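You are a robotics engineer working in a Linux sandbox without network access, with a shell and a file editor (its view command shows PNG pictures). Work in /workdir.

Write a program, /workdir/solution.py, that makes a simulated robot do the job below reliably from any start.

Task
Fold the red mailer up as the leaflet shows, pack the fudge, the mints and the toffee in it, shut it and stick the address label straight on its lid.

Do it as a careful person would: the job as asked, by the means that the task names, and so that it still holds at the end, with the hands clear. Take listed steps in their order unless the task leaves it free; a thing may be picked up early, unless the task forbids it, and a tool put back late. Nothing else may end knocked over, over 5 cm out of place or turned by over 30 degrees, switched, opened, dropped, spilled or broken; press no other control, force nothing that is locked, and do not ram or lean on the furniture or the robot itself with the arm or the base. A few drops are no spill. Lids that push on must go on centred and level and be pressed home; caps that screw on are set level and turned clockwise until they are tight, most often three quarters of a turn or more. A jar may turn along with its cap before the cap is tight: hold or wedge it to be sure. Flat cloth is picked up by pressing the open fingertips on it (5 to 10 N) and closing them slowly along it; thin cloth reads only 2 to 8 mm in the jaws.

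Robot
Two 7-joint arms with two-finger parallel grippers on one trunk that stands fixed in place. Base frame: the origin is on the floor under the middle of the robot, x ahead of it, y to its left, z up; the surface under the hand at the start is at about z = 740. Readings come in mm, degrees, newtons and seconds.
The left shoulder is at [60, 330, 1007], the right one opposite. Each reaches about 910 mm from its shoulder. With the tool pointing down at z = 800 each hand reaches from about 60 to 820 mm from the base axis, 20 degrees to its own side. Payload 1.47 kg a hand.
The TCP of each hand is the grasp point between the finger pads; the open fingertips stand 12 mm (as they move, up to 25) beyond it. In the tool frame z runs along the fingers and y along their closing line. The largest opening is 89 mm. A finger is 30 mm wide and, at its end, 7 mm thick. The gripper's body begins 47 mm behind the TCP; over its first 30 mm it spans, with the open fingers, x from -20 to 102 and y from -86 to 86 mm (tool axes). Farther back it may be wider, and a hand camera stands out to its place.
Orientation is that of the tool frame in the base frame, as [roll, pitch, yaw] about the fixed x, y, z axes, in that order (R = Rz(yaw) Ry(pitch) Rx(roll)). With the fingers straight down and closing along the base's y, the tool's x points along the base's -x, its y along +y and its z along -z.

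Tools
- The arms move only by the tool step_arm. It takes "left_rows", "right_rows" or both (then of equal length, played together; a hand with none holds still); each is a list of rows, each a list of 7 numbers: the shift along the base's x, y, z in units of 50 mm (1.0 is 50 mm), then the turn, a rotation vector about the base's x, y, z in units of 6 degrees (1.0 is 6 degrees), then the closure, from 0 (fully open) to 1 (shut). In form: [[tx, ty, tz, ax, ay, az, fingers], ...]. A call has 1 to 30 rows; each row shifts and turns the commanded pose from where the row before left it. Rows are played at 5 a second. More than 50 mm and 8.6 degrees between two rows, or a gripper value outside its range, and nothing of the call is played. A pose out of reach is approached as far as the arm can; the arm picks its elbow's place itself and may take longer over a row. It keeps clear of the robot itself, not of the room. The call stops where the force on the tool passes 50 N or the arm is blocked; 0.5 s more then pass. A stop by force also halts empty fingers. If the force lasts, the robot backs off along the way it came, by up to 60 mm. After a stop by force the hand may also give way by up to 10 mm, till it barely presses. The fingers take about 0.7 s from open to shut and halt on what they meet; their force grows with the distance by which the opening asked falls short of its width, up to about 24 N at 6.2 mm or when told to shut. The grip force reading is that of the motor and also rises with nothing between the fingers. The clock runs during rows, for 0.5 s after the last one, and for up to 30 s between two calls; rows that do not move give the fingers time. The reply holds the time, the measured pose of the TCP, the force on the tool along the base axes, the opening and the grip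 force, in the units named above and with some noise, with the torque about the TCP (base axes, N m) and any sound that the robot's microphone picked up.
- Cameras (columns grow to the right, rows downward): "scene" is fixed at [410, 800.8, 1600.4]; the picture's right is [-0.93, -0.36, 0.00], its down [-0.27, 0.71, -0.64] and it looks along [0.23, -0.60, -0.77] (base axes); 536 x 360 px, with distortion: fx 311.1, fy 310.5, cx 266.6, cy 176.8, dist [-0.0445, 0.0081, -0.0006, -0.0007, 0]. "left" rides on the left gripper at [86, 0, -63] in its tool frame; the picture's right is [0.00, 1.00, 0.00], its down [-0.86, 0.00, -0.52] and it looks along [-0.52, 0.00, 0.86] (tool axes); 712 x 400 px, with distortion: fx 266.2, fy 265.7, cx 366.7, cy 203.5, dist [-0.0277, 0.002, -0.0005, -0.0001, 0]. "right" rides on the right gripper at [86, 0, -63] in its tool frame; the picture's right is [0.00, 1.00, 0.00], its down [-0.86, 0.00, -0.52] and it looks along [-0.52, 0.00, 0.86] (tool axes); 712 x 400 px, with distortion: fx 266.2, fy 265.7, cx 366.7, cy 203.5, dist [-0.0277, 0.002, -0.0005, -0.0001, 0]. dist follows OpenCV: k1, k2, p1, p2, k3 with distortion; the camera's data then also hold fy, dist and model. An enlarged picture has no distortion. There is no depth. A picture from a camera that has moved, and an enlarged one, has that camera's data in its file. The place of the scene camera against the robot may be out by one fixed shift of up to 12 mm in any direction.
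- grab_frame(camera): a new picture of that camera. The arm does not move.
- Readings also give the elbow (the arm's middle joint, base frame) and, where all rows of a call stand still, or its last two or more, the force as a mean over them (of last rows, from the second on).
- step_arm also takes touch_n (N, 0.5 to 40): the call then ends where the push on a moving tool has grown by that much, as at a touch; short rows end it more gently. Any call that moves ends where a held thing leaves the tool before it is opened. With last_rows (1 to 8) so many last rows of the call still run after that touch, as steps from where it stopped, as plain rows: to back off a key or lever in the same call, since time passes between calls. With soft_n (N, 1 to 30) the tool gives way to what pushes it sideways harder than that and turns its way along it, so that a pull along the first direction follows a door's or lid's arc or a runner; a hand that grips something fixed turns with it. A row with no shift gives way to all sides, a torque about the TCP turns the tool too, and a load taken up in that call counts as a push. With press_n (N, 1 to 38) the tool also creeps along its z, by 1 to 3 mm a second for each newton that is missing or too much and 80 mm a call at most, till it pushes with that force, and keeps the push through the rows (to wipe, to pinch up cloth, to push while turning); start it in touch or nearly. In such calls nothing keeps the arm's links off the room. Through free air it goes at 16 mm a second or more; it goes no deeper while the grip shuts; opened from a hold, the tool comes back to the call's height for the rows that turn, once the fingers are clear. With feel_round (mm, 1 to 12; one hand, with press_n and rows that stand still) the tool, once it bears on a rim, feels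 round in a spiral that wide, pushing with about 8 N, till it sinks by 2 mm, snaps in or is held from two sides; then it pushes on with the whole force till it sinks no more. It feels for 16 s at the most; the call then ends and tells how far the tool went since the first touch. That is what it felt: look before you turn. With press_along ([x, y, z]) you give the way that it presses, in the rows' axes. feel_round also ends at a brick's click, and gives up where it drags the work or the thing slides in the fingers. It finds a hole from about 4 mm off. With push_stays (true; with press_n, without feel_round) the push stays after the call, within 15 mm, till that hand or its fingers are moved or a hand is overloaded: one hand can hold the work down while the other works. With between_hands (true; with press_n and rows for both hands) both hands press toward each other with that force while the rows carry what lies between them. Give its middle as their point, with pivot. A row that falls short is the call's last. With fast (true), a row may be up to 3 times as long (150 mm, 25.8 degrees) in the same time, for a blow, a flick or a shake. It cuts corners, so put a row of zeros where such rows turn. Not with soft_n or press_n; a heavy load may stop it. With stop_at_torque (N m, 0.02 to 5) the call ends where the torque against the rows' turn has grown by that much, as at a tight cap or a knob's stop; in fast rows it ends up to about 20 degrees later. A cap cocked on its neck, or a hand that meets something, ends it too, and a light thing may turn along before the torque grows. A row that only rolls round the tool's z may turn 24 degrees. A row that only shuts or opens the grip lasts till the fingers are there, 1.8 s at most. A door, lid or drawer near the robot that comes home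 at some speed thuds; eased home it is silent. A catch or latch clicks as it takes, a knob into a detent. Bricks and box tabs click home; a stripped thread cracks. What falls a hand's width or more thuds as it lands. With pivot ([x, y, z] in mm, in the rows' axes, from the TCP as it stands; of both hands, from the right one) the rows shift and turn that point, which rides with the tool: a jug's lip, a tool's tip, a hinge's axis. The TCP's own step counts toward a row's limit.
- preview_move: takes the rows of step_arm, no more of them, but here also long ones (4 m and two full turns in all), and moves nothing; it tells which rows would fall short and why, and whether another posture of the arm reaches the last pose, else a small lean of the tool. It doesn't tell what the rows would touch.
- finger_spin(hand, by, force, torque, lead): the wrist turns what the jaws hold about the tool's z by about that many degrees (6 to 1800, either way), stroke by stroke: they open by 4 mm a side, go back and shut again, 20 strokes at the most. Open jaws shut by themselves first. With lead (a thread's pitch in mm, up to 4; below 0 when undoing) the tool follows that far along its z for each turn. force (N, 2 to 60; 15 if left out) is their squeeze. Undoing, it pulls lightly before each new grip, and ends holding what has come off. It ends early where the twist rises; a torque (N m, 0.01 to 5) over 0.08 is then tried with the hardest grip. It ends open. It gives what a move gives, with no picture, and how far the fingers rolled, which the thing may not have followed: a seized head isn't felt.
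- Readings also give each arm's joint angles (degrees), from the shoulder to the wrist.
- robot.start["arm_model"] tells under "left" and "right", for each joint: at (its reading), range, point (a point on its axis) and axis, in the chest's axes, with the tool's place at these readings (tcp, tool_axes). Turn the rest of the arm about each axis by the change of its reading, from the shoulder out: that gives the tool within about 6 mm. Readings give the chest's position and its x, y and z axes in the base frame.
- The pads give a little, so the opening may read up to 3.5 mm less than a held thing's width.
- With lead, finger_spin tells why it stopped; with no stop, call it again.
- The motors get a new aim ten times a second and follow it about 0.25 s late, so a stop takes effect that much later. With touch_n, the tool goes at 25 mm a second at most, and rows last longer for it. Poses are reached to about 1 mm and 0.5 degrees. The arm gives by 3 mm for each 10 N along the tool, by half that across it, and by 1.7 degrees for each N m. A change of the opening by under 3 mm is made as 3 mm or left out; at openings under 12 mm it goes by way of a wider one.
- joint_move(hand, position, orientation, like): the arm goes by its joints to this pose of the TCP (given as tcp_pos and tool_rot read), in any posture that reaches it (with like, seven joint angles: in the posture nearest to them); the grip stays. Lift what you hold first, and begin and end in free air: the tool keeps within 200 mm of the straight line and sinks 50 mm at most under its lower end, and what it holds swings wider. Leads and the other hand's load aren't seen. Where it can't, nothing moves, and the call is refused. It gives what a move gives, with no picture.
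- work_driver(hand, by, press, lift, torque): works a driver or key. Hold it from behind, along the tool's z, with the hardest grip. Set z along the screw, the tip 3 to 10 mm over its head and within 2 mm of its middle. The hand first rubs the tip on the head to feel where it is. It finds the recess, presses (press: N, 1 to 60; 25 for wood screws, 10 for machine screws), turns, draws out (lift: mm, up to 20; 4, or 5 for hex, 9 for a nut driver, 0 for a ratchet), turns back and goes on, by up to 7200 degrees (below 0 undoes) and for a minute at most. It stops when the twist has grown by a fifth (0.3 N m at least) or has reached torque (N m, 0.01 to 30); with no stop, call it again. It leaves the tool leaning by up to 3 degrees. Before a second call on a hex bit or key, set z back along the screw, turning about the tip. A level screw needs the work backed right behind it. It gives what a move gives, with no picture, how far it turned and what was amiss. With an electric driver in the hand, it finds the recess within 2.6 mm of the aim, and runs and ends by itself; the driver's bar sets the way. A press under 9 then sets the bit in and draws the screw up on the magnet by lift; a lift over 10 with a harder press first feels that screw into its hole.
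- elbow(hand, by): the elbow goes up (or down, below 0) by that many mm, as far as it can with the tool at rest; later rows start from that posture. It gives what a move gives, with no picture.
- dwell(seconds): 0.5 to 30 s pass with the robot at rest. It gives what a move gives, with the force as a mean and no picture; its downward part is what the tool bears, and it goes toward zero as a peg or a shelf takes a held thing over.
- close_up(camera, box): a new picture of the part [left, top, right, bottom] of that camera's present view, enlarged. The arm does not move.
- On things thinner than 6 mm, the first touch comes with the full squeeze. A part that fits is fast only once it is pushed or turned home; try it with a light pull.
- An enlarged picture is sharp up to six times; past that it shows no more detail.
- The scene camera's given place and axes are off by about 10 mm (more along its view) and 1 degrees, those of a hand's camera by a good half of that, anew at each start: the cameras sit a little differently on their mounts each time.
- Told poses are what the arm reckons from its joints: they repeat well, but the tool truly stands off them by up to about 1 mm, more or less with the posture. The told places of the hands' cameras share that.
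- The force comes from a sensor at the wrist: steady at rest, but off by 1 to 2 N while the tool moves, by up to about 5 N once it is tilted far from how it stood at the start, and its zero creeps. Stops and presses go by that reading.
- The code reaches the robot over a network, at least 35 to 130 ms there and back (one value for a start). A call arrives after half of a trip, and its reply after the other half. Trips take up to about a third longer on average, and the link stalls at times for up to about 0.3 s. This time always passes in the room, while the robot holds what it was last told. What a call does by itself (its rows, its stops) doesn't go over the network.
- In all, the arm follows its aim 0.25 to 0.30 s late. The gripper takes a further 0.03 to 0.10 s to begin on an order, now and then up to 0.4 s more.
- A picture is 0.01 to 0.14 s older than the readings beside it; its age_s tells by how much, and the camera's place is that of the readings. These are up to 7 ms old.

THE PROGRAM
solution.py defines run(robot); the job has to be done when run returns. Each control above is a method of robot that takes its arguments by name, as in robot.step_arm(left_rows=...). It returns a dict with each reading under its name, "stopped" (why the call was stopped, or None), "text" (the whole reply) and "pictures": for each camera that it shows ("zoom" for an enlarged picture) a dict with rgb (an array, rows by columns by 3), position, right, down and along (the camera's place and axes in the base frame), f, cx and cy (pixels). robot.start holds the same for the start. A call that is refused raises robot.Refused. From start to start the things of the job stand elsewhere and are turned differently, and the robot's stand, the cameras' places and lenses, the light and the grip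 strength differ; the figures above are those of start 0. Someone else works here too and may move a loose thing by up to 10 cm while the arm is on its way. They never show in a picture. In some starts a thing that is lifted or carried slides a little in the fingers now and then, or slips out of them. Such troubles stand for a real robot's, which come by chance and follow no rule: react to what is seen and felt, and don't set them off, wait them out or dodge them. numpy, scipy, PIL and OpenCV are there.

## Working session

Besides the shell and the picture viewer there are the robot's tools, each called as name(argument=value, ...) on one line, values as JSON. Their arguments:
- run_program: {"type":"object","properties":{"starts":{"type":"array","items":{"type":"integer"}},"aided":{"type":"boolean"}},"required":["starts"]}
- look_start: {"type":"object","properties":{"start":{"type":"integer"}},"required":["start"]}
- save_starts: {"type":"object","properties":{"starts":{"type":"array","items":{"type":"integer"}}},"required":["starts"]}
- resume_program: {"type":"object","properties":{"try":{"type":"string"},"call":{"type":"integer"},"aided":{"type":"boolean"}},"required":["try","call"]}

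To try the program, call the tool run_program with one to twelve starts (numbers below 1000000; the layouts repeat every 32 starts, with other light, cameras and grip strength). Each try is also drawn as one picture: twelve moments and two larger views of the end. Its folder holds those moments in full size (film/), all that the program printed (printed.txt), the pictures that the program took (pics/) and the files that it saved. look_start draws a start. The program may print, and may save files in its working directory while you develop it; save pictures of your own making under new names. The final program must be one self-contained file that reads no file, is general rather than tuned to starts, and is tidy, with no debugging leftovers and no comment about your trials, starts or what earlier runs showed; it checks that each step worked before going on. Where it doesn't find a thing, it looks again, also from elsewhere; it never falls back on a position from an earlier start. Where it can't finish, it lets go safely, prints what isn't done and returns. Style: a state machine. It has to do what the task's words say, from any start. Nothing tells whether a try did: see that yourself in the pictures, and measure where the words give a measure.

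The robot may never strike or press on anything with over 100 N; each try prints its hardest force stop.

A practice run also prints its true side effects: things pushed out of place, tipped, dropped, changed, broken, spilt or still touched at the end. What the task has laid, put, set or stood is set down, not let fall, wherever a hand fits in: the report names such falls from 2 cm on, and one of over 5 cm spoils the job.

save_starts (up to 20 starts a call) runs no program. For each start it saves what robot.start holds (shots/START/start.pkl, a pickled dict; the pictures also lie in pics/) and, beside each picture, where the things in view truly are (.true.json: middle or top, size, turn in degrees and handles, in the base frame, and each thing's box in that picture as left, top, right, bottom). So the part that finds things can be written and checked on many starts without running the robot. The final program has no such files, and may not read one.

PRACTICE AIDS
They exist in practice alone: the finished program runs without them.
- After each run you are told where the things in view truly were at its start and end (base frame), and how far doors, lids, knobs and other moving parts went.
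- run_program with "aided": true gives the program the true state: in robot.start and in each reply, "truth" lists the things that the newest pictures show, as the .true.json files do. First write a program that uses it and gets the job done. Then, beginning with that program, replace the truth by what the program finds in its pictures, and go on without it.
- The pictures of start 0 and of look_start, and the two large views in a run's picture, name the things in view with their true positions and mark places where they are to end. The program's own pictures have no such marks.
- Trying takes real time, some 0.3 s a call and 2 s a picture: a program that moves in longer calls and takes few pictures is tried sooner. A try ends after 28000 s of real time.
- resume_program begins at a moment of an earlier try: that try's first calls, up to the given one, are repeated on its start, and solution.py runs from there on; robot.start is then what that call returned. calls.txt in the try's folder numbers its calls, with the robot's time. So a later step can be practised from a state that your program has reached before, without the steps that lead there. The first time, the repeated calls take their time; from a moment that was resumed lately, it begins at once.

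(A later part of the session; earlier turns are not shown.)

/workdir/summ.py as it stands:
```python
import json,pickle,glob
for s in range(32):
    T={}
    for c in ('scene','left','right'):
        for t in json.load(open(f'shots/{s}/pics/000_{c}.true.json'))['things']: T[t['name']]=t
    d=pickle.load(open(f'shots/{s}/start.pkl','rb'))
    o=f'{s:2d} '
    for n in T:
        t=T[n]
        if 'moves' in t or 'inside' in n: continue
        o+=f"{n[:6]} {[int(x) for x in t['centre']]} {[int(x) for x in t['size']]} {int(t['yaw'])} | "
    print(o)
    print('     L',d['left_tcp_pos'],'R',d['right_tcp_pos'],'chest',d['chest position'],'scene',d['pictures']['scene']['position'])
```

```bash
cd /workdir; ls; cat lib1.py; cat body.py; cat exp.sh; cat dry.py; cat out.sh; cat mont.py
```

```text
body.py
dry.py
exp.sh
lib0.py
lib1.py
mont.py
out.sh
pics
runs
shots
solution.py
start0
summ.py
tedge.py
vis.py
import numpy as np, math, pickle, re
from scipy.spatial.transform import Rotation as Rot
np.set_printoptions(suppress=True,linewidth=200,precision=1)
def Rm(rpy): return Rot.from_euler('xyz',rpy,degrees=True).as_matrix()
def Rv(v): return Rot.from_rotvec(np.radians(np.asarray(v,float))).as_matrix()
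def Rz(a): return Rv([0,0,a])
def rv(R): return np.degrees(Rot.from_matrix(R).as_rotvec())
def sind(a): return math.sin(math.radians(a))
def cosd(a): return math.cos(math.radians(a))
def ori(cam,ldir=0,lean=0):
    """camera side towards angle cam; wrist leaning towards angle ldir"""
    return Rv(np.array([-sind(ldir),cosd(ldir),0])*lean)@Rz(cam)@np.diag([1.,-1,-1])
def ext(gap): return 55*math.sqrt(1-((gap-18)/110)**2)-30.55
HANDS=('left','right'); L,R_=HANDS
class Short(Exception): pass
class B:
    def __init__(s,robot):
        LAST[:]=[s]; s.r=robot; s.last=robot.start; s.p={};s.R={};s.gap={}
        for h in HANDS:
            s.rebase(h,True); s.gap[h]=min(88.7,s.last[h+'_finger_gap'])
            if s.gap[h]<1.0: s.gap[h]=0
        s.T={}; s.o=np.zeros(3); s.F=np.eye(3); s.take(s.last)
    def rebase(s,h,comp=False):
        s.R[h]=Rm(s.last[h+'_tool_rot']); p=np.array(s.last[h+'_tcp_pos'],float)
        if comp:
            f=s.R[h].T@np.array(s.last[h+'_force'])
            if np.linalg.norm(f)>2.5: p=p-s.R[h]@(f*np.array([.15,.15,.33]))
        s.p[h]=p
    def take(s,r):
        s.now={}
        for t in r.get('truth',[]): s.T[t['name']]=t; s.now[t['name']]=t
    def frame(s,c=None,yaw=None):
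        t=s.T.get('red mailer')
        c=t['centre'] if c is None else c; yaw=t['yaw'] if yaw is None else yaw
        s.o=np.array([c[0],c[1],740.]); s.F=Rz(yaw); s.yaw=yaw
    def look(s,*cams):
        o={}
        for c in cams:
            r=s.r.grab_frame(camera=c); s.take(r); o.update(s.now)
        s.now=o; s.show()
    def show(s):
        print('  TRUTH',' '.join(f"{k[11:].replace('right ','R').replace('left ','L').replace(' ','_')}={t['now']:.0f}" for k,t in sorted(s.now.items()) if 'now' in t and abs(t['now'])>=1), *[f"{k}:{t['centre']},{t['yaw']},{t['tilt']}" for k,t in s.now.items() if k in('red mailer',)])
    def pose(s,tip,R,gap=0,side=0,off=(0,0,0)):
        """tip: box-frame point of the fingertip middle (side 0) or of the pad's edge of finger +-1"""
        Rw=s.F@R
        return (s.o+s.F@np.asarray(tip,float)-Rw@(np.array([0,side*gap/2,ext(gap)])+off),Rw,gap)
    def tip(s,h):
        R=Rm(s.last[h+'_tool_rot']); return s.F.T@(np.array(s.last[h+'_tcp_pos'])+R[:,2]*ext(s.last[h+'_finger_gap'])-s.o)
    def split(s,h,p,R):
        z=-R[:,2]; ax=np.array([-z[1],z[0],0]); n=np.linalg.norm(ax)
        lean=ax/n*math.degrees(math.atan2(n,z[2])) if n>1e-9 else np.zeros(3)
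        x=Rv(-lean)@R[:,0]; yaw=math.degrees(math.atan2(x[1],x[0]))
        w=p-150*R[:,2]; az=math.degrees(math.atan2(w[1]-(330 if h=='left' else -330),w[0]-60))+(-12 if h=='left' else 12)
        return lean,(yaw-az+180)%360-180+az
    def between(s,h,a,b,n):
        (p,R,g),(p1,R1,g1)=a,b
        l0,y0=s.split(h,p,R); l1,y1=s.split(h,p1,R1)
        if np.linalg.norm(rv(R1@R.T))<25: y1=y0+(y1-y0+180)%360-180
        return [(p+(p1-p)*t,Rv(l0+(l1-l0)*t)@Rz(y0+(y1-y0)*t)@np.diag([1.,-1,-1]),g+(g1-g)*t) for t in np.arange(1,n+1)/n]
    def count(s,h,a,b,step,turn):
        q=[a]+s.between(h,a,b,8)
        w=max(np.linalg.norm(rv(y[1]@x[1].T)) for x,y in zip(q,q[1:]))*8
        return max(1,math.ceil(max(np.linalg.norm(b[0]-a[0])/step,w/turn)-1e-3))
    def move(s,left=None,right=None,step=40,turn=8,wait=0,tag='',**kw):
        ways={h:([w] if isinstance(w,tuple) else list(w)) for h,w in zip(HANDS,(left,right)) if w is not None}
        for again in range(12):
            m=max(map(len,ways.values())); path={h:[(s.p[h],s.R[h],s.gap[h])] for h in ways}
            for k in range(m):
                to={h:w[min(k,len(w)-1)] for h,w in ways.items()}
                n=max(s.count(h,path[h][-1],to[h],step,turn) for h in ways)
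                for h in ways: path[h]+=s.between(h,path[h][-1],to[h],n)
            rows={}
            for h,q in path.items():
                q+=[q[-1]]*wait
                rows[h]=[[*np.round((y[0]-x[0])/50,6).tolist(),*np.round(rv(y[1]@x[1].T)/6,6).tolist(),float(min(1,max(0,1-y[2]/88.7)))] for x,y in zip(q,q[1:])]
            n=len(rows[h])
            for i in range(0,n,30):
                r=s.last=s.r.step_arm(**{h+'_rows':v[i:i+30] for h,v in rows.items()},**kw)
                notes=[l for l in r['text'].split('\n') if not l.startswith(('left_','right_','chest','clock','left joints','right joints'))]
                notes=[x for x in notes if 'changed by as much' not in x and 'stops so far' not in x]
                lost=any('left the tool' in x for x in notes)
                if notes: print('  NOTE','lost' if lost else [x[:170] for x in notes])
                if any('reach' in x for x in notes): s.say('SHORT'); raise Short()
                if r['stopped']: break
            if not lost: break
            k=i+int(re.search(r'stopped in row (\d+)',r['text']).group(1))
            for h in ways: s.rebase(h); s.gap[h]=path[h][min(k,n)][2]; ways[h]=path[h][min(k,n):max(n-wait,min(k,n))+1]
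        for h,q in path.items():
            s.p[h],s.R[h],s.gap[h]=q[-1]
            if r['stopped'] or any('short' in x for x in notes) or 'press_n' in kw or 'soft_n' in kw: s.rebase(h,True)
        if tag: s.say(tag,list(ways))
        return r
    def say(s,tag='',hs=HANDS):
        r=s.last
        print(f"{r['clock']:6.1f} {tag:10s}",' | '.join(f"{h[0]} {s.tip(h)} F{s.F.T@np.array(r.get(h+'_mean force',r[h+'_force']))} g{r[h+'_finger_gap']}" for h in HANDS if h in hs))
    def by(s,h,d,gap=None,R=None):
        return (s.p[h]+s.F@np.asarray(d,float),s.R[h] if R is None else s.F@R,s.gap[h] if gap is None else gap)
    def touch(s,h,d,n=3,**kw):
        return s.move(**{h:s.by(h,d)},step=4,touch_n=n,tag='touch',**kw)
    def hold(s,h,n=12,rows=6):
        return s.move(**{h:s.by(h,(0,0,0))},wait=rows,press_n=n,push_stays=True,press_along=[0,0,-1],tag='hold')
    def press(s,h,d,n,rows=6):
        return s.move(**{h:s.by(h,(0,0,0))},wait=rows,press_n=n,press_along=[float(x) for x in s.F@np.asarray(d,float)],tag='press')
    def ang(s,*names):
        s.take(s.last); print('     ',' '.join(f"{n}={s.now['red mailer '+n]['now']:.1f}" if 'red mailer '+n in s.now else n+'=?' for n in names))
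    def force(s,h): return s.F.T@np.array(s.last.get(h+'_mean force',s.last[h+'_force']))
    def load(s,h,d,n,k=1.8,most=12):
        d=np.asarray(d,float); gone=0
        while gone<most:
            f=-s.force(h)@d
            if f>n*.85: return True
            st=min(3,max(.6,(n-f)/k)); gone+=st
            s.move(**{h:s.by(h,d*st)},wait=2,tag='load')

def run(robot):
    try: go(robot)
    except Short: pass
    if LAST:
        d={k:v for k,v in LAST[0].last.items() if k!='pictures'}; d['truth']=list(LAST[0].T.values())
        if hasattr(robot,'joint_move'): pickle.dump(d,open('state.pkl','wb'))
LAST=[]
def side_of(R,d): return 1 if (R@[0,1,0])@np.asarray(d,float)>0 else -1
def arc(r,th,u,sg=-1,off=0):
    """point at radius r on the front (sg=-1) or back (sg=1) wall folded by th; off: towards its outer face"""
    return (u,sg*(59+r*cosd(th)+off*sind(th)),1.4+r*sind(th)-off*cosd(th))
def slack(h,p,R):
    z=R[:,2]; d=p-246.8*z-np.array([60,330 if h=='left' else -330,1007]); a=d@z
    return 648.8-math.hypot(a,np.linalg.norm(d-a*z)-76)
def drag(b,c1,yaw1,n=10,U=150,V=0):
    b.take(b.last); b.frame(); c0,yaw0=b.o[:2].copy(),b.yaw
    P=lambda z:dict(left=b.pose((-U,V,z),ori(-90),75),right=b.pose((U,V,z),ori(-90),75))
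    b.move(**P(70)); b.move(**P(7))
    b.move(left=b.by(L,(0,0,0)),right=b.by(R_,(0,0,0)),wait=6,press_n=n,tag='press')
    rel={h:(b.F.T@(b.p[h]-b.o),b.F.T@b.R[h]) for h in HANDS}; way={h:[] for h in HANDS}
    for t in np.linspace(0,1,5)[1:]:
        b.frame(c0+(np.array(c1)-c0)*t,yaw0+(yaw1-yaw0)*t)
        for h in HANDS: way[h].append((b.o+b.F@rel[h][0],b.F@rel[h][1],75))
    b.move(**way,step=10,turn=3,press_n=n,wait=2,tag='drag')
    b.move(**P(90))
    b.look('left')

def turned(b,pose,point,axis,ang):
    """pose turned about the box-frame axis through the box-frame point"""
    Q=Rv(b.F@np.asarray(axis,float)*ang); c=b.o+b.F@np.asarray(point,float)
    return (c+Q@(pose[0]-c),Q@pose[1],pose[2])
def seen(b,*names):
    for c in ('left','right','scene'):
        b.take(b.r.grab_frame(camera=c))
        if all('red mailer '+n in b.now for n in names): break
    b.show()
def wallpose(b,sg,th,r,u,R):
    p=arc(r,th,u,sg,1.4); return b.pose((u,p[1]+sg*13.5,p[2]+1),R,0)
def overfold(b,h,sg,u,R,target,r=50,c=135):
    for i in range(9):
        b.move(**{h:wallpose(b,sg,min(c,160),r,u,R)[:1]+(R0:=b.F@R,0)} if c<=160 else {h:(wallpose(b,sg,160,r,u,R)[0]-[0,0,(c-160)*.85],b.F@R,0)},step=4,wait=1)
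        t=b.tip(h); th=180-math.degrees(math.atan2(t[2]-3.9,59-sg*t[1]+13.5))
        print('   over',round(c),round(th,1),b.force(h),end=''); b.look(h)
        if th>target-1 or b.force(h)[2]>34: break
        c+=min(12,(target-th)*1.3)
def front(b,target=157):
    b.frame(); RH=ori(-90,180,20); U=45
    b.move(left=[b.pose((-45,15,70),RH,0),b.pose((-45,18,10),RH,0)],right=b.pose((U+30,-140,90),ori(0,-90,25),0))
    b.hold(L,25)
    def scoop(th,pre):
        lam=25; a=np.array([0,-sind(lam),cosd(lam)]); n=np.array([0,cosd(lam),sind(lam)])
        return b.pose(np.array(arc(58,th,U,-1,1.4))-15*a-(6.5-pre)*n,ori(0,-90,lam),0)
    b.move(right=[scoop(0,-10),scoop(0,0)],step=20,tag='scoop')
    for ths in ((4,8,12),(20,30),(40,50,60)):
        b.move(right=[scoop(t,np.interp(t,[0,4,25,45],[0,3,3,0])) for t in ths],step=4,wait=1,tag='s'); b.look('right')
    def push(th):
        lam=max(0,25-(th-65)*.7); p=np.array(arc(np.interp(th,[65,110],[43,50]),th,U,-1,1.4))
        return b.pose(p-6.5*np.array([0,cosd(lam),sind(lam)]),ori(0,-90,lam),0)
    b.move(right=[push(t) for t in range(70,131,10)],step=6,wait=1,tag='p'); b.look('right')
    def at(c): 
        p=np.array(arc(50,min(c,160),U,-1,1.4)); return b.pose(p+[0,-5,1-max(0,c-160)*.85],ori(0),0)
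    c=140
    for i in range(9):
        b.move(right=at(c),step=4,wait=1)
        t=b.tip(R_); th=180-math.degrees(math.atan2(t[2]-3.9,59+t[1]+5))
        print('   over',round(c),round(th,1),b.force(R_),end=''); b.look('right')
        if th>target-1 or b.force(R_)[2]>34: break
        c+=min(12,(target-th)*1.3)
    b.move(right=[at(t) for t in (150,135,120,105,90)]+[b.pose((U,-90,60),ori(0),0),b.pose((U+60,-90,120),ori(0),0)],step=12); b.look('right')
def other(h): return L if h==R_ else R_
def holdbase(b,h,n=18):
    s=1 if h==R_ else -1; RH=ori(-90,90-90*s,15)
    b.move(**{h:[b.pose((s*45,-15,130),RH,0),b.pose((s*35,-5,10),RH,0)]}); b.hold(h,n)
def ear(b,h,sg,top=155,z=16):
    s=1 if h==R_ else -1
    def at(phi,r=36,dz=0):
        lean=np.interp(phi,[10,70],[40,0]) if sg>0 else 0; back=np.interp(phi,[70,130],[0,15]) if sg>0 else 0
        R=Rv([back,0,0])@ori(-90,90-90*s,lean)
        d=np.array([s*cosd(phi),-sg*sind(phi)]); n=np.array([s*sind(phi),sg*cosd(phi)])   # along the ear, outer normal
        off=1.4+6.5*abs(n[0])+14*abs(n[1])
        p=np.array([s*99.8,sg*60.5])+r*d+off*n
        return b.pose((*p,z+dz),R,0)
    a=at(-45); up=(a[0]-a[1][:,2]*90,a[1],0)
    b.move(**{h:[up,a]},tag='ear0')
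    name=('right' if s>0 else 'left')+(' back ear' if sg>0 else ' front ear')
    for seg in (range(-30,91,15),range(100,top+1,10),[top]):
        b.move(**{h:[at(p) for p in seg]},step=10,wait=1,tag='ear'); b.look(other(h))
    e=at(85); b.move(**{h:[at(130),at(105),e,at(75,36),b.by(h,(0,0,0))][:4]},step=10)
    b.move(**{h:b.by(h,(s*25,-sg*10,90))}); b.look(other(h))
def go(robot):
    b=B(robot); b.look('left'); b.frame()
    holdbase(b,L)
    b.move(right=b.pose((250,60,140),ori(-90,0,20),0))
    ear(b,R_,1); ear(b,R_,-1)
    b.move(left=b.by(L,(-20,-10,130)),right=b.pose((200,-30,160),ori(-90),0)); b.move(left=b.pose((-250,60,140),ori(-90,180,20),0)); b.look('left','right','scene'); b.frame()
    holdbase(b,R_)
    ear(b,L,1); ear(b,L,-1)
    b.move(left=b.pose((-200,-30,160),ori(-90),0)); b.look('left','right','scene')
#!/bin/bash
cat > body.py; cat lib1.py body.py > solution.py; date +%T; python3 dry.py ${1:-0} 2>&1 | tail -12
"""dry run of solution.py on a kinematic stand-in: reports reach slack; usage dry.py [start | state.pkl]"""
import sys,pickle,json,numpy as np,importlib.util,io,contextlib
from scipy.spatial.transform import Rotation as Rot
spec=importlib.util.spec_from_file_location('s','solution.py'); S=importlib.util.module_from_spec(spec); spec.loader.exec_module(S)
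class Fake:
    class Refused(Exception): pass
    def __init__(s,a):
        if a.isdigit():
            s.start=pickle.load(open(f'shots/{a}/start.pkl','rb')); T={}
            for c in ('scene','left','right'):
                for t in json.load(open(f'shots/{a}/pics/000_{c}.true.json'))['things']: T[t['name']]=t
            s.start['truth']=list(T.values())
        else: s.start=pickle.load(open(a,'rb'))
        s.st=dict(s.start); s.n=0; s.st['stopped']=None; s.st['text']=''; s.worst={}
    def step_arm(s,**k):
        s.n+=1; n=0
        for h in ('left','right'):
            rows=k.get(h+'_rows')
            if rows is None: continue
            n=len(rows); p=np.array(s.st[h+'_tcp_pos'],float); R=S.Rm(s.st[h+'_tool_rot']); w=1e9
            for r in rows:
                assert np.linalg.norm(r[:3])<=1.001 and np.linalg.norm(r[3:6])*6<=8.61,r
                p=p+50*np.array(r[:3]); R=S.Rv(6*np.array(r[3:6]))@R; w=min(w,S.slack(h,p,R))
            if w<25: print(f'call {s.n} {h} slack {w:.0f} at {p.round()}',file=sys.stderr)
            s.st[h+'_tcp_pos']=list(p); s.st[h+'_tool_rot']=list(Rot.from_matrix(R).as_euler('xyz',degrees=True)); s.st[h+'_finger_gap']=round(88.7*(1-rows[-1][6]),1)
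            s.st[h+'_force']=[0,0,0]; s.st.pop(h+'_mean force',None)
        s.st['clock']+=n*.2+.6
        return dict(s.st)
    def grab_frame(s,**k): s.n+=1; return dict(s.st)
    close_up=dwell=grab_frame
f=Fake(sys.argv[1] if len(sys.argv)>1 else '0')
with contextlib.redirect_stdout(io.StringIO()): S.run(f)
print('dry ok: calls',f.n,'clock',round(f.st['clock']))
#!/bin/bash
d=$(ls -d /workdir/runs/* | tail -1); [ -n "$1" ] && d=$(ls -d /workdir/runs/$(printf %03d $1)_*); echo $d; date +%T; cut -c1-${2:-260} $d/printed.txt
import sys,glob
from PIL import Image,ImageDraw
# usage: mont.py run pattern [cols] [scale] [first] [count]
run=glob.glob(f'runs/{int(sys.argv[1]):03d}_*')[0]; pat=sys.argv[2] if len(sys.argv)>2 else '*'
cols=int(sys.argv[3]) if len(sys.argv)>3 else 2; sc=float(sys.argv[4]) if len(sys.argv)>4 else 1
a=int(sys.argv[5]) if len(sys.argv)>5 else 0; n=int(sys.argv[6]) if len(sys.argv)>6 else 99
fs=[f for f in sorted(glob.glob(f'{run}/pics/{pat}.png')) if '/000_' not in f] if not pat.startswith('/') else sorted(glob.glob(run+pat))
fs=fs[a:][:n]
ims=[Image.open(f).convert('RGB') for f in fs]
w=int(max(i.width for i in ims)*sc);h=int(max(i.height for i in ims)*sc)
W=Image.new('RGB',(w*cols,h*((len(ims)+cols-1)//cols)))
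for k,(f,i) in enumerate(zip(fs,ims)):
    i=i.resize((int(i.width*sc),int(i.height*sc)),Image.LANCZOS); ImageDraw.Draw(i).text((3,3),f.split('/')[-1],fill=(255,255,0)); W.paste(i,((k%cols)*w,(k//cols)*h))
W.save('pics/m.png'); print(len(fs),W.size)
```

```bash
cd /workdir; ./out.sh 26 | head -150; ls runs/026_start0 runs/026_start0/pics | head -80; cat vis.py; python3 summ.py | head -80
```

```text
/workdir/runs/026_start0
18:28:12
  TRUTH Lfront_ear=-22 lid=1 Rback_ear=-17 red mailer:[447.0, 74.0, 742.0],-89.0,0
 137.4 hold       l [-34.4  -3.9   3.3] F[-2.8 -4.4 15. ] g0.0
 144.8 ear0       r [113.5  97.9  15.3] F[ 0.2 -0.4  0.5] g0.0
 148.9 ear        r [107.4  25.4  15.1] F[1.7 0.3 0.1] g0.0
  TRUTH back_wall=80 front_wall=84 Lfront_ear=-22 Rback_ear=93 Rfront_ear=-22 Rlid_wing=85 red mailer:[453.0, 78.0, 741.0],-86.0,0
 151.0 ear        r [76.9 27.8 15.6] F[ 2.1 -0.4  0.3] g0.0
  TRUTH back_wall=80 front_wall=84 Lback_ear=-17 Lfront_ear=-22 Rback_ear=131 Rfront_ear=-22 Rlid_wing=126 red mailer:[453.0, 78.0, 741.0],-86.0,0
 152.1 ear        r [73.5 30.7 15.4] F[ 1.9 -0.4  1.4] g0.0
  TRUTH back_wall=78 front_wall=84 Lback_ear=-17 Lfront_ear=-22 Rback_ear=137 Rfront_ear=-22 Rlid_wing=127 red mailer:[453.0, 78.0, 741.0],-86.0,0
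  TRUTH back_wall=72 front_wall=84 Lback_ear=-17 Lfront_ear=-22 Rback_ear=72 Rlid_wing=53 red mailer:[453.0, 78.0, 741.0],-86.0,0
 157.5 ear0       r [113.5 -97.6  15.3] F[0.1 0.1 0.1] g0.0
 161.8 ear        r [113.5 -24.5  15.8] F[14.5 -6.2  7.1] g0.0
  TRUTH back_wall=72 front_wall=92 Lback_ear=-17 Lfront_ear=-22 Rback_ear=72 Rfront_ear=85 red mailer:[454.0, 79.0, 741.0],-86.0,0
 163.9 ear        r [ 76.7 -26.9  15.1] F[0.7 0.9 0. ] g0.0
  TRUTH back_wall=72 front_wall=78 Lback_ear=-16 Lfront_ear=-22 Rback_ear=72 Rfront_ear=166 red mailer:[455.0, 80.0, 741.0],-86.0,0
 165.0 ear        r [ 74.2 -29.1  15.3] F[ 0.4  0.8 -0.1] g0.0
  TRUTH back_wall=72 front_wall=77 Lback_ear=-16 Lfront_ear=-22 Rback_ear=72 Rfront_ear=171 red mailer:[455.0, 80.0, 741.0],-86.0,0
  TRUTH back_wall=72 front_wall=76 Lback_ear=-16 Lfront_ear=-22 Rback_ear=72 Rfront_ear=92 Rlid_wing=54 red mailer:[455.0, 80.0, 741.0],-86.0,0
  TRUTH Lback_ear=-16 Rback_ear=72 Rfront_ear=92 Rlid_wing=54 red mailer:[454.0, 80.0, 741.0],-86.0,0
 176.7 hold       r [33.9 -3.7  3.6] F[ 3.7 -4.  14.6] g0.0
  NOTE ['stopped in row 6 (right hand): the force on the tool passed its limit at 50 N (the readings are from after the stop); the commanded pose is now the measured one']
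 178.5 ear0       l [-140.9   98.2   43. ] F[ 1.2  0.7 -1.2] g0.0
 183.2 ear        l [-106.9   23.4   16.9] F[-0.5 -0.1  0.4] g0.0
  TRUTH back_wall=35 front_wall=76 Lback_ear=-3 Lfront_ear=-22 Rback_ear=71 Rfront_ear=92 red mailer:[457.0, 79.0, 741.0],-88.0,0
 185.3 ear        l [-76.5  27.5  16.8] F[-1.  -0.2  0.7] g0.0
  TRUTH back_wall=35 front_wall=76 Lback_ear=-3 Lfront_ear=-22 Rback_ear=71 Rfront_ear=92 red mailer:[457.0, 79.0, 741.0],-88.0,0
 186.4 ear        l [-73.8  29.2  16.6] F[-0.8 -0.4  0.6] g0.0
  TRUTH back_wall=35 front_wall=76 Lback_ear=-3 Lfront_ear=-22 Rback_ear=71 Rfront_ear=92 red mailer:[457.0, 79.0, 741.0],-88.0,0
  TRUTH back_wall=35 front_wall=76 Lback_ear=-3 Lfront_ear=-22 Rback_ear=71 Rfront_ear=92 red mailer:[457.0, 79.0, 741.0],-88.0,0
 191.7 ear0       l [-113.4  -98.5   16.2] F[-0.  -0.1  0.5] g0.0
 195.7 ear        l [-107.   -24.7   16.5] F[-1.8 -0.3 -0.1] g0.0
  TRUTH back_wall=38 front_wall=91 Lback_ear=-4 Lfront_ear=83 Rback_ear=71 Rfront_ear=91 red mailer:[466.0, 68.0, 741.0],-91.0,0
 197.9 ear        l [-76.8 -27.9  17.2] F[-3.   0.5  1. ] g0.0
  TRUTH back_wall=40 front_wall=87 Lback_ear=-4 Lfront_ear=90 Rback_ear=71 Rfront_ear=91 red mailer:[474.0, 42.0, 741.0],-87.0,0
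 199.0 ear        l [-73.6 -29.4  17.4] F[-2.5  0.1  3. ] g0.0
  TRUTH back_wall=40 front_wall=86 Lback_ear=-4 Lfront_ear=91 Rback_ear=71 Rfront_ear=91 red mailer:[474.0, 40.0, 741.0],-86.0,0
  TRUTH back_wall=40 front_wall=84 Lback_ear=-4 Lfront_ear=48 Rback_ear=71 Rfront_ear=91 red mailer:[474.0, 41.0, 741.0],-86.0,0
  TRUTH back_wall=40 front_wall=84 Lback_ear=-4 Lfront_ear=48 lid=-1 Rback_ear=71 Rfront_ear=91 red mailer:[474.0, 41.0, 741.0],-86.0,0
runs/026_start0:
calls.txt
film
film.png
pics
printed.txt
solution.py
state.pkl

runs/026_start0/pics:
117_scene.json
117_scene.png
118_left.json
118_left.png
125_left.json
125_left.png
128_left.json
128_left.png
130_left.json
130_left.png
133_left.json
133_left.png
137_left.json
137_left.png
139_left.json
139_left.png
141_left.json
141_left.png
144_left.json
144_left.png
148_left.json
148_left.png
149_right.json
149_right.png
150_scene.json
150_scene.png
156_right.json
156_right.png
158_right.json
158_right.png
160_right.json
160_right.png
163_right.json
163_right.png
167_right.json
167_right.png
169_right.json
169_right.png
171_right.json
171_right.png
174_right.json
174_right.png
176_left.json
176_left.png
177_right.json
177_right.png
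178_scene.json
178_scene.png
import numpy as np, json, cv2
from PIL import Image
def load(path):
    c=json.load(open(path.replace('.png','.json'))); c['rgb']=np.array(Image.open(path).convert('RGB')); return c
def project(c,P):
    d=np.asarray(P,float)-np.asarray(c['position'])
    z=d@np.asarray(c['along']); x=d@np.asarray(c['right'])/z; y=d@np.asarray(c['down'])/z
    k=c.get('dist')
    if k is not None:
        r2=x*x+y*y; f=1+k[0]*r2+k[1]*r2*r2+k[4]*r2**3
        x,y=x*f+2*k[2]*x*y+k[3]*(r2+2*x*x), y*f+k[2]*(r2+2*y*y)+2*k[3]*x*y
    return np.stack([c['f']*x+c['cx'],c.get('fy',c['f'])*y+c['cy']],-1),z
def ortho(c,o,yaw,ur,vr,z,s=3):
    u=np.arange(ur[0],ur[1],1/s); v=np.arange(vr[1],vr[0],-1/s)
    U,V=np.meshgrid(u,v); a=np.radians(yaw)
    P=np.stack([o[0]+U*np.cos(a)-V*np.sin(a),o[1]+U*np.sin(a)+V*np.cos(a),np.full_like(U,z)],-1)
    q,zz=project(c,P)
    return cv2.remap(c['rgb'],q[...,0].astype('f4'),q[...,1].astype('f4'),cv2.INTER_CUBIC)
def grid(im,ur,vr,s,st=20):
    im=im.copy()
    for u in range(int(np.ceil(ur[0]/st))*st,ur[1],st):
        for v in range(int(np.ceil(vr[0]/st))*st,vr[1],st):
            cv2.circle(im,(int((u-ur[0])*s),int((vr[1]-v)*s)),1,(255,255,255),-1)
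        cv2.putText(im,str(u),(int((u-ur[0])*s)-10,12),0,.35,(255,255,0))
    for v in range(int(np.ceil(vr[0]/st))*st,vr[1],st): cv2.putText(im,str(v),(2,int((vr[1]-v)*s)+4),0,.35,(255,255,0))
    return im
 0 red ma [525, 89, 741] [206, 118, 3] -85 | fudge [573, 452, 749] [90, 50, 19] 178 | mints [502, 538, 749] [75, 48, 18] -22 | toffee [504, -200, 749] [90, 48, 19] -159 | addres [749, -229, 810] [64, 92, 0] -56 | 
     L [379.9, 264.9, 1075.6] R [551.7, -59.4, 1046.2] chest [-0.1, 0.1, 1007.0] scene [ 410.   800.8 1600.4]
 1 red ma [462, -129, 741] [206, 118, 3] -127 | fudge [385, 335, 749] [90, 50, 19] -103 | mints [342, 212, 749] [75, 48, 18] -90 | toffee [461, -408, 749] [90, 48, 19] 131 | addres [575, -445, 810] [64, 92, 0] -104 | 
     L [457.7, 67.3, 972.8] R [479.4, -283.9, 978.0] chest [-0.0, 0.0, 1006.9] scene [1351.2  622.8 1765.6]
 2 red ma [487, -31, 741] [206, 118, 3] -88 | fudge [689, 143, 749] [90, 50, 19] 165 | mints [512, 328, 749] [75, 48, 18] -133 | toffee [421, -529, 749] [90, 48, 19] -149 | addres [547, -385, 810] [64, 92, 0] -67 | label  [555, -381, 775] [90, 90, 70] -67 | 
     L [448.0, 115.1, 987.8] R [479.1, -275.4, 1015.9] chest [0.2, 0.1, 1007.1] scene [  63.5 1068.9 2155.3]
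 3 red ma [542, 93, 741] [206, 118, 3] -84 | fudge [764, 316, 749] [90, 50, 19] 36 | mints [511, 415, 749] [75, 48, 18] 114 | toffee [857, -85, 749] [90, 48, 19] -29 | addres [682, -317, 810] [64, 92, 0] -108 | 
     L [482.0, 231.0, 985.3] R [434.3, -159.4, 1027.3] chest [0.1, 0.1, 1007.0] scene [ 468.2  843.4 1559.1]
 4 red ma [411, -45, 741] [206, 118, 3] -61 | fudge [419, 270, 749] [90, 50, 19] -141 | mints [574, 265, 749] [75, 48, 18] -159 | toffee [344, -304, 749] [90, 48, 19] -110 | addres [680, -353, 810] [64, 92, 0] -82 | 
     L [377.4, 104.6, 1069.8] R [428.4, -175.9, 1072.7] chest [-0.1, 0.0, 1007.1] scene [ 175.6  636.  1593.1]
 5 red ma [547, -64, 741] [206, 118, 3] -86 | fudge [487, 246, 749] [90, 50, 19] 78 | mints [707, 182, 749] [75, 48, 18] 172 | toffee [523, -378, 749] [90, 48, 19] -129 | addres [690, -278, 810] [64, 92, 0] -83 | label  [699, -277, 775] [90, 90, 70] -83 | 
     L [381.2, 88.7, 1059.7] R [572.1, -330.8, 1014.5] chest [-0.1, 0.0, 1007.0] scene [ 327.6  548.3 1600.1]
 6 red ma [463, -13, 741] [206, 118, 3] -87 | fudge [530, 397, 749] [90, 50, 19] 70 | mints [548, 286, 749] [75, 48, 18] -75 | toffee [424, -340, 749] [90, 48, 19] -51 | addres [585, -328, 810] [64, 92, 0] -88 | mailer [793, 352, 873] [420, 193, 265] -96 | 
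     L [632.9, 200.7, 975.0] R [419.4, -195.5, 1036.1] chest [0.0, 0.0, 1006.9] scene [ 102.1 -443.4 1640.3]
 7 red ma [635, -141, 741] [206, 118, 3] 26 | fudge [435, 256, 749] [90, 50, 19] 39 | mints [633, 243, 749] [75, 48, 18] 46 | toffee [441, -362, 749] [90, 48, 19] -107 | addres [585, -366, 810] [64, 92, 0] -121 | label  [593, -371, 775] [90, 90, 70] -121 | 
     L [443.5, 132.0, 1013.6] R [513.2, -346.2, 977.5] chest [-0.0, 0.1, 1007.1] scene [ 401.8  862.6 1464.8]
 8 red ma [574, -49, 741] [206, 118, 3] -90 | fudge [543, 264, 749] [90, 50, 19] -101 | mints [727, 363, 749] [75, 48, 18] -54 | toffee [529, -382, 749] [90, 48, 19] -35 | addres [757, -364, 810] [64, 92, 0] -117 | 
     L [427.4, 176.5, 999.5] R [408.0, -218.0, 1082.6] chest [-0.3, 0.0, 1007.1] scene [ 509.7  628.  1670.1]
 9 red ma [508, 33, 741] [206, 118, 3] -112 | fudge [361, 284, 749] [90, 50, 19] 75 | mints [463, 297, 749] [75, 48, 18] -9 | toffee [489, -313, 749] [90, 48, 19] -100 | addres [653, -246, 810] [64, 92, 0] -120 | 
     L [460.4, 231.8, 992.7] R [429.3, -172.3, 1009.7] chest [-0.1, 0.0, 1006.9] scene [  55.1  777.7 1516.5]
10 red ma [502, 115, 741] [206, 118, 3] -114 | fudge [477, 410, 749] [90, 50, 19] -41 | mints [634, 503, 749] [75, 48, 18] 98 | toffee [409, -132, 749] [90, 48, 19] -3 | addres [660, -145, 810] [64, 92, 0] -93 | 
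     L [468.7, 309.5, 976.4] R [461.4, -39.6, 1044.7] chest [0.2, -0.0, 1007.0] scene [ 125.2  896.  1436.2]
11 red ma [562, -24, 741] [206, 118, 3] -91 | fudge [510, 251, 749] [90, 50, 19] -123 | mints [743, 232, 749] [75, 48, 18] -164 | toffee [435, -295, 749] [90, 48, 19] 50 | addres [550, -373, 810] [64, 92, 0] -75 | label  [559, -370, 775] [90, 90, 70] -75 | 
     L [443.1, 131.9, 1048.5] R [552.9, -311.2, 977.0] chest [0.1, -0.0, 1007.0] scene [  67.9  948.3 1691.1]
12 red ma [540, 12, 741] [206, 118, 3] -73 | fudge [686, 240, 749] [90, 50, 19] 158 | mints [635, 387, 749] [75, 48, 18] -16 | toffee [614, -410, 749] [90, 48, 19] -42 | addres [797, -299, 810] [64, 92, 0] -116 | 
     L [441.4, 677.9, 1022.6] R [405.1, -224.1, 1032.7] chest [-0.0, -0.0, 1007.0] scene [ 272.4  706.3 1681.8]
13 red ma [452, -81, 741] [206, 118, 3] -65 | fudge [346, 251, 749] [90, 50, 19] -127 | mints [472, 269, 749] [75, 48, 18] 32 | toffee [407, -344, 749] [90, 48, 19] 140 | addres [551, -350, 810] [64, 92, 0] -54 | label  [558, -345, 775] [90, 90, 70] -54 | 
     L [385.6, 67.3, 1073.8] R [446.4, -326.3, 1017.4] chest [-0.1, 0.2, 1007.2] scene [ 362.   884.5 1518.1]
14 red ma [530, -134, 741] [206, 118, 3] 145 | fudge [424, 160, 749] [90, 50, 19] 177 | mints [663, 190, 749] [75, 48, 18] 35 | toffee [507, -533, 749] [90, 48, 19] 74 | addres [678, -417, 810] [64, 92, 0] -128 | 
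     L [386.9, 59.1, 1074.3] R [399.8, -351.2, 1034.4] chest [0.0, 0.1, 1007.0] scene [ 497.8  694.9 1461.6]
15 red ma [526, 27, 741] [206, 118, 3] 39 | fudge [585, 421, 749] [90, 50, 19] 143 | mints [421, 439, 749] [75, 48, 18] 155 | toffee [486, -304, 749] [90, 48, 19] -34 | addres [674, -188, 810] [64, 92, 0] -84 | 
     L [417.3, 199.9, 1031.0] R [435.1, -157.3, 1003.2] chest [0.0, -0.2, 1007.2] scene [ 229.5  905.3 1400.5]
16 red ma [419, -148, 741] [206, 118, 3] -72 | fudge [394, 202, 749] [90, 50, 19] -99 | mints [502, 236, 749] [75, 48, 18] 74 | toffee [326, -427, 749] [90, 48, 19] 114 | addres [422, -437, 810] [64, 92, 0] -85 | label  [431, -436, 775] [90, 90, 70] -85 | 
     L [458.9, 62.7, 980.2] R [421.9, -327.4, 1014.7] chest [-0.1, 0.1, 1007.0] scene [  -6.4  636.6 1431.3]
17 red ma [414, 116, 741] [206, 118, 3] -118 | fudge [415, 533, 749] [90, 50, 19] -53 | mints [584, 361, 749] [75, 48, 18] -72 | toffee [428, -277, 749] [90, 48, 19] -135 | addres [550, -248, 810] [64, 92, 0] -80 | 
     L [463.1, 381.4, 996.5] R [458.9, -62.6, 1044.1] chest [0.1, 0.0, 1006.9] scene [-364.2 1893.6 2106.7]
18 red ma [520, 41, 741] [206, 118, 3] -116 | fudge [670, 250, 749] [90, 50, 19] -27 | mints [476, 449, 749] [75, 48, 18] 121 | toffee [629, -434, 749] [90, 48, 19] -47 | addres [695, -230, 810] [64, 92, 0] -74 | 
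     L [419.2, 195.6, 1077.6] R [376.4, -107.4, 1076.0] chest [0.0, -0.0, 1007.1] scene [ 422.9 -680.6 1582.6]
19 red ma [528, -42, 741] [206, 118, 3] -59 | fudge [504, 286, 749] [90, 50, 19] -42 | mints [627, 278, 749] [75, 48, 18] -154 | toffee [470, -464, 749] [90, 48, 19] 143 | addres [630, -412, 810] [64, 92, 0] -76 | 
     L [450.6, 104.5, 994.3] R [383.9, -258.3, 1082.7] chest [-0.1, -0.1, 1007.0] scene [  30.5  933.9 1635.6]
20 red ma [592, -49, 741] [206, 118, 3] -114 | fudge [477, 154, 749] [90, 50, 19] 92 | mints [619, 256, 749] [75, 48, 18] -172 | toffee [567, -518, 749] [90, 48, 19] 153 | addres [779, -431, 810] [64, 92, 0] -106 | 
     L [439.9, 143.6, 1004.5] R [396.9, -238.0, 1038.9] chest [0.1, 0.1, 1007.0] scene [ 474.8  888.1 1430.4]
21 red ma [527, 19, 741] [206, 118, 3] -88 | fudge [460, 326, 749] [90, 50, 19] 175 | mints [617, 325, 749] [75, 48, 18] 162 | toffee [424, -323, 749] [90, 48, 19] -165 | addres [570, -351, 810] [64, 92, 0] -73 | 
     L [422.2, 189.7, 1006.4] R [374.1, -115.6, 1069.2] chest [-0.0, 0.1, 1007.0] scene [ 240.1 -749.2 1407.2]
22 red ma [420, -77, 741] [206, 118, 3] -100 | fudge [493, 241, 749] [90, 50, 19] -95 | mints [580, 128, 749] [75, 48, 18] 26 | toffee [427, -437, 749] [90, 48, 19] 97 | addres [512, -435, 810] [64, 92, 0] -88 | label  [521, -435, 775] [90, 90, 70] -88 | 
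     L [387.4, 53.6, 1057.6] R [414.0, -302.6, 1042.7] chest [0.2, 0.1, 1007.1] scene [ 183.6  748.9 1410.5]
23 red ma [492, -5, 741] [206, 118, 3] -111 | fudge [643, 236, 749] [90, 50, 19] 138 | mints [507, 342, 749] [75, 48, 18] 106 | toffee [469, -346, 749] [90, 48, 19] -105 | addres [638, -324, 810] [64, 92, 0] -109 | label  [647, -327, 775] [90, 90, 70] -109 | 
     L [437.4, 150.6, 1024.9] R [561.6, -292.6, 993.6] chest [0.1, 0.0, 1007.0] scene [ 318.6 1012.6 1850.8]
24 red ma [588, 4, 741] [206, 118, 3] -87 | fudge [600, 343, 749] [90, 50, 19] 98 | mints [815, 242, 749] [75, 48, 18] 176 | toffee [566, -326, 749] [90, 48, 19] 50 | addres [692, -392, 810] [64, 92, 0] -90 | 
     L [427.1, 177.9, 1071.7] R [367.2, -137.0, 1077.0] chest [-0.2, -0.0, 1007.0] scene [ 541.9  837.6 1489.4]
25 red ma [547, 3, 741] [206, 118, 3] -116 | fudge [442, 393, 749] [90, 50, 19] 92 | mints [529, 274, 749] [75, 48, 18] 135 | toffee [547, -337, 749] [90, 48, 19] 38 | addres [725, -295, 810] [64, 92, 0] -124 | label  [732, -300, 775] [90, 90, 70] -124 | 
     L [430.1, 171.4, 1046.3] R [485.5, -208.2, 979.7] chest [0.1, 0.1, 1007.0] scene [ 362.5  824.5 1554.7]
26 red ma [436, -88, 741] [206, 118, 3] -83 | fudge [440, 352, 749] [90, 50, 19] -116 | mints [634, 150, 749] [75, 48, 18] 111 | toffee [737, -238, 749] [90, 48, 19] 58 | addres [578, -375, 810] [64, 92, 0] -68 | 
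     L [452.3, 98.4, 1015.0] R [397.1, -238.5, 1038.0] chest [-0.0, 0.1, 1007.0] scene [ 214.3  644.7 1505.7]
27 red ma [445, 1, 741] [206, 118, 3] -77 | fudge [385, 447, 749] [90, 50, 19] -145 | mints [565, 292, 749] [75, 48, 18] -162 | toffee [434, -274, 749] [90, 48, 19] -71 | addres [606, -236, 810] [64, 92, 0] -128 | 
     L [481.8, 230.8, 981.5] R [434.7, -158.6, 1013.4] chest [0.1, 0.2, 1007.0] scene [ 207.3  943.7 1448. ]
28 red ma [552, 88, 741] [206, 118, 3] -99 | fudge [599, 371, 749] [90, 50, 19] 62 | mints [439, 373, 749] [75, 48, 18] 116 | toffee [562, -316, 749] [90, 48, 19] 132 | addres [699, -251, 810] [64, 92, 0] -123 | 
     L [461.2, 251.1, 1041.0] R [438.9, -147.3, 999.8] chest [0.0, 0.0, 1007.1] scene [ 440.7  867.5 1462.8]
29 red ma [552, 17, 741] [206, 118, 3] -114 | fudge [554, 448, 749] [90, 50, 19] 11 | mints [546, 286, 749] [75, 48, 18] 6 | toffee [577, -352, 749] [90, 48, 19] -12 | addres [803, -319, 810] [64, 92, 0] -129 | 
     L [486.4, 220.6, 986.5] R [588.6, -192.0, 983.0] chest [0.1, 0.2, 1007.2] scene [ 446.5 -994.5 1712.5]
30 red ma [443, 14, 741] [206, 118, 3] -112 | fudge [417, 311, 749] [90, 50, 19] 126 | mints [601, 295, 749] [75, 48, 18] -102 | toffee [401, -391, 749] [90, 48, 19] 91 | addres [557, -362, 810] [64, 92, 0] -92 | 
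     L [415.7, 202.7, 1043.4] R [413.2, -208.5, 1081.6] chest [0.1, -0.1, 1007.0] scene [ -90.2 -349.2 1647.7]
31 red ma [462, 13, 741] [206, 118, 3] -79 | fudge [426, 293, 749] [90, 50, 19] -80 | mints [535, 274, 749] [75, 48, 18] 73 | toffee [407, -407, 749] [90, 48, 19] 100 | addres [657, -375, 810] [64, 92, 0] -113 | 
     L [444.8, 128.6, 1014.3] R [410.1, -214.9, 1031.1] chest [0.1, -0.1, 1007.0] scene [ 128.7  728.9 1991.4]
```

View /workdir/start0/pics/000_scene.png

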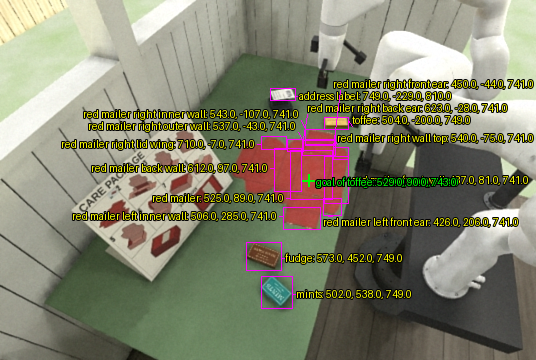

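```bash
cd /workdir; python3 mont.py 26 '1[1-4]*' 3 0.6; ls pics
```

```text
12 (1281, 960)
a.png
all0.png
all1.png
b.png
c.png
m.png
top0.png
top1.png
```

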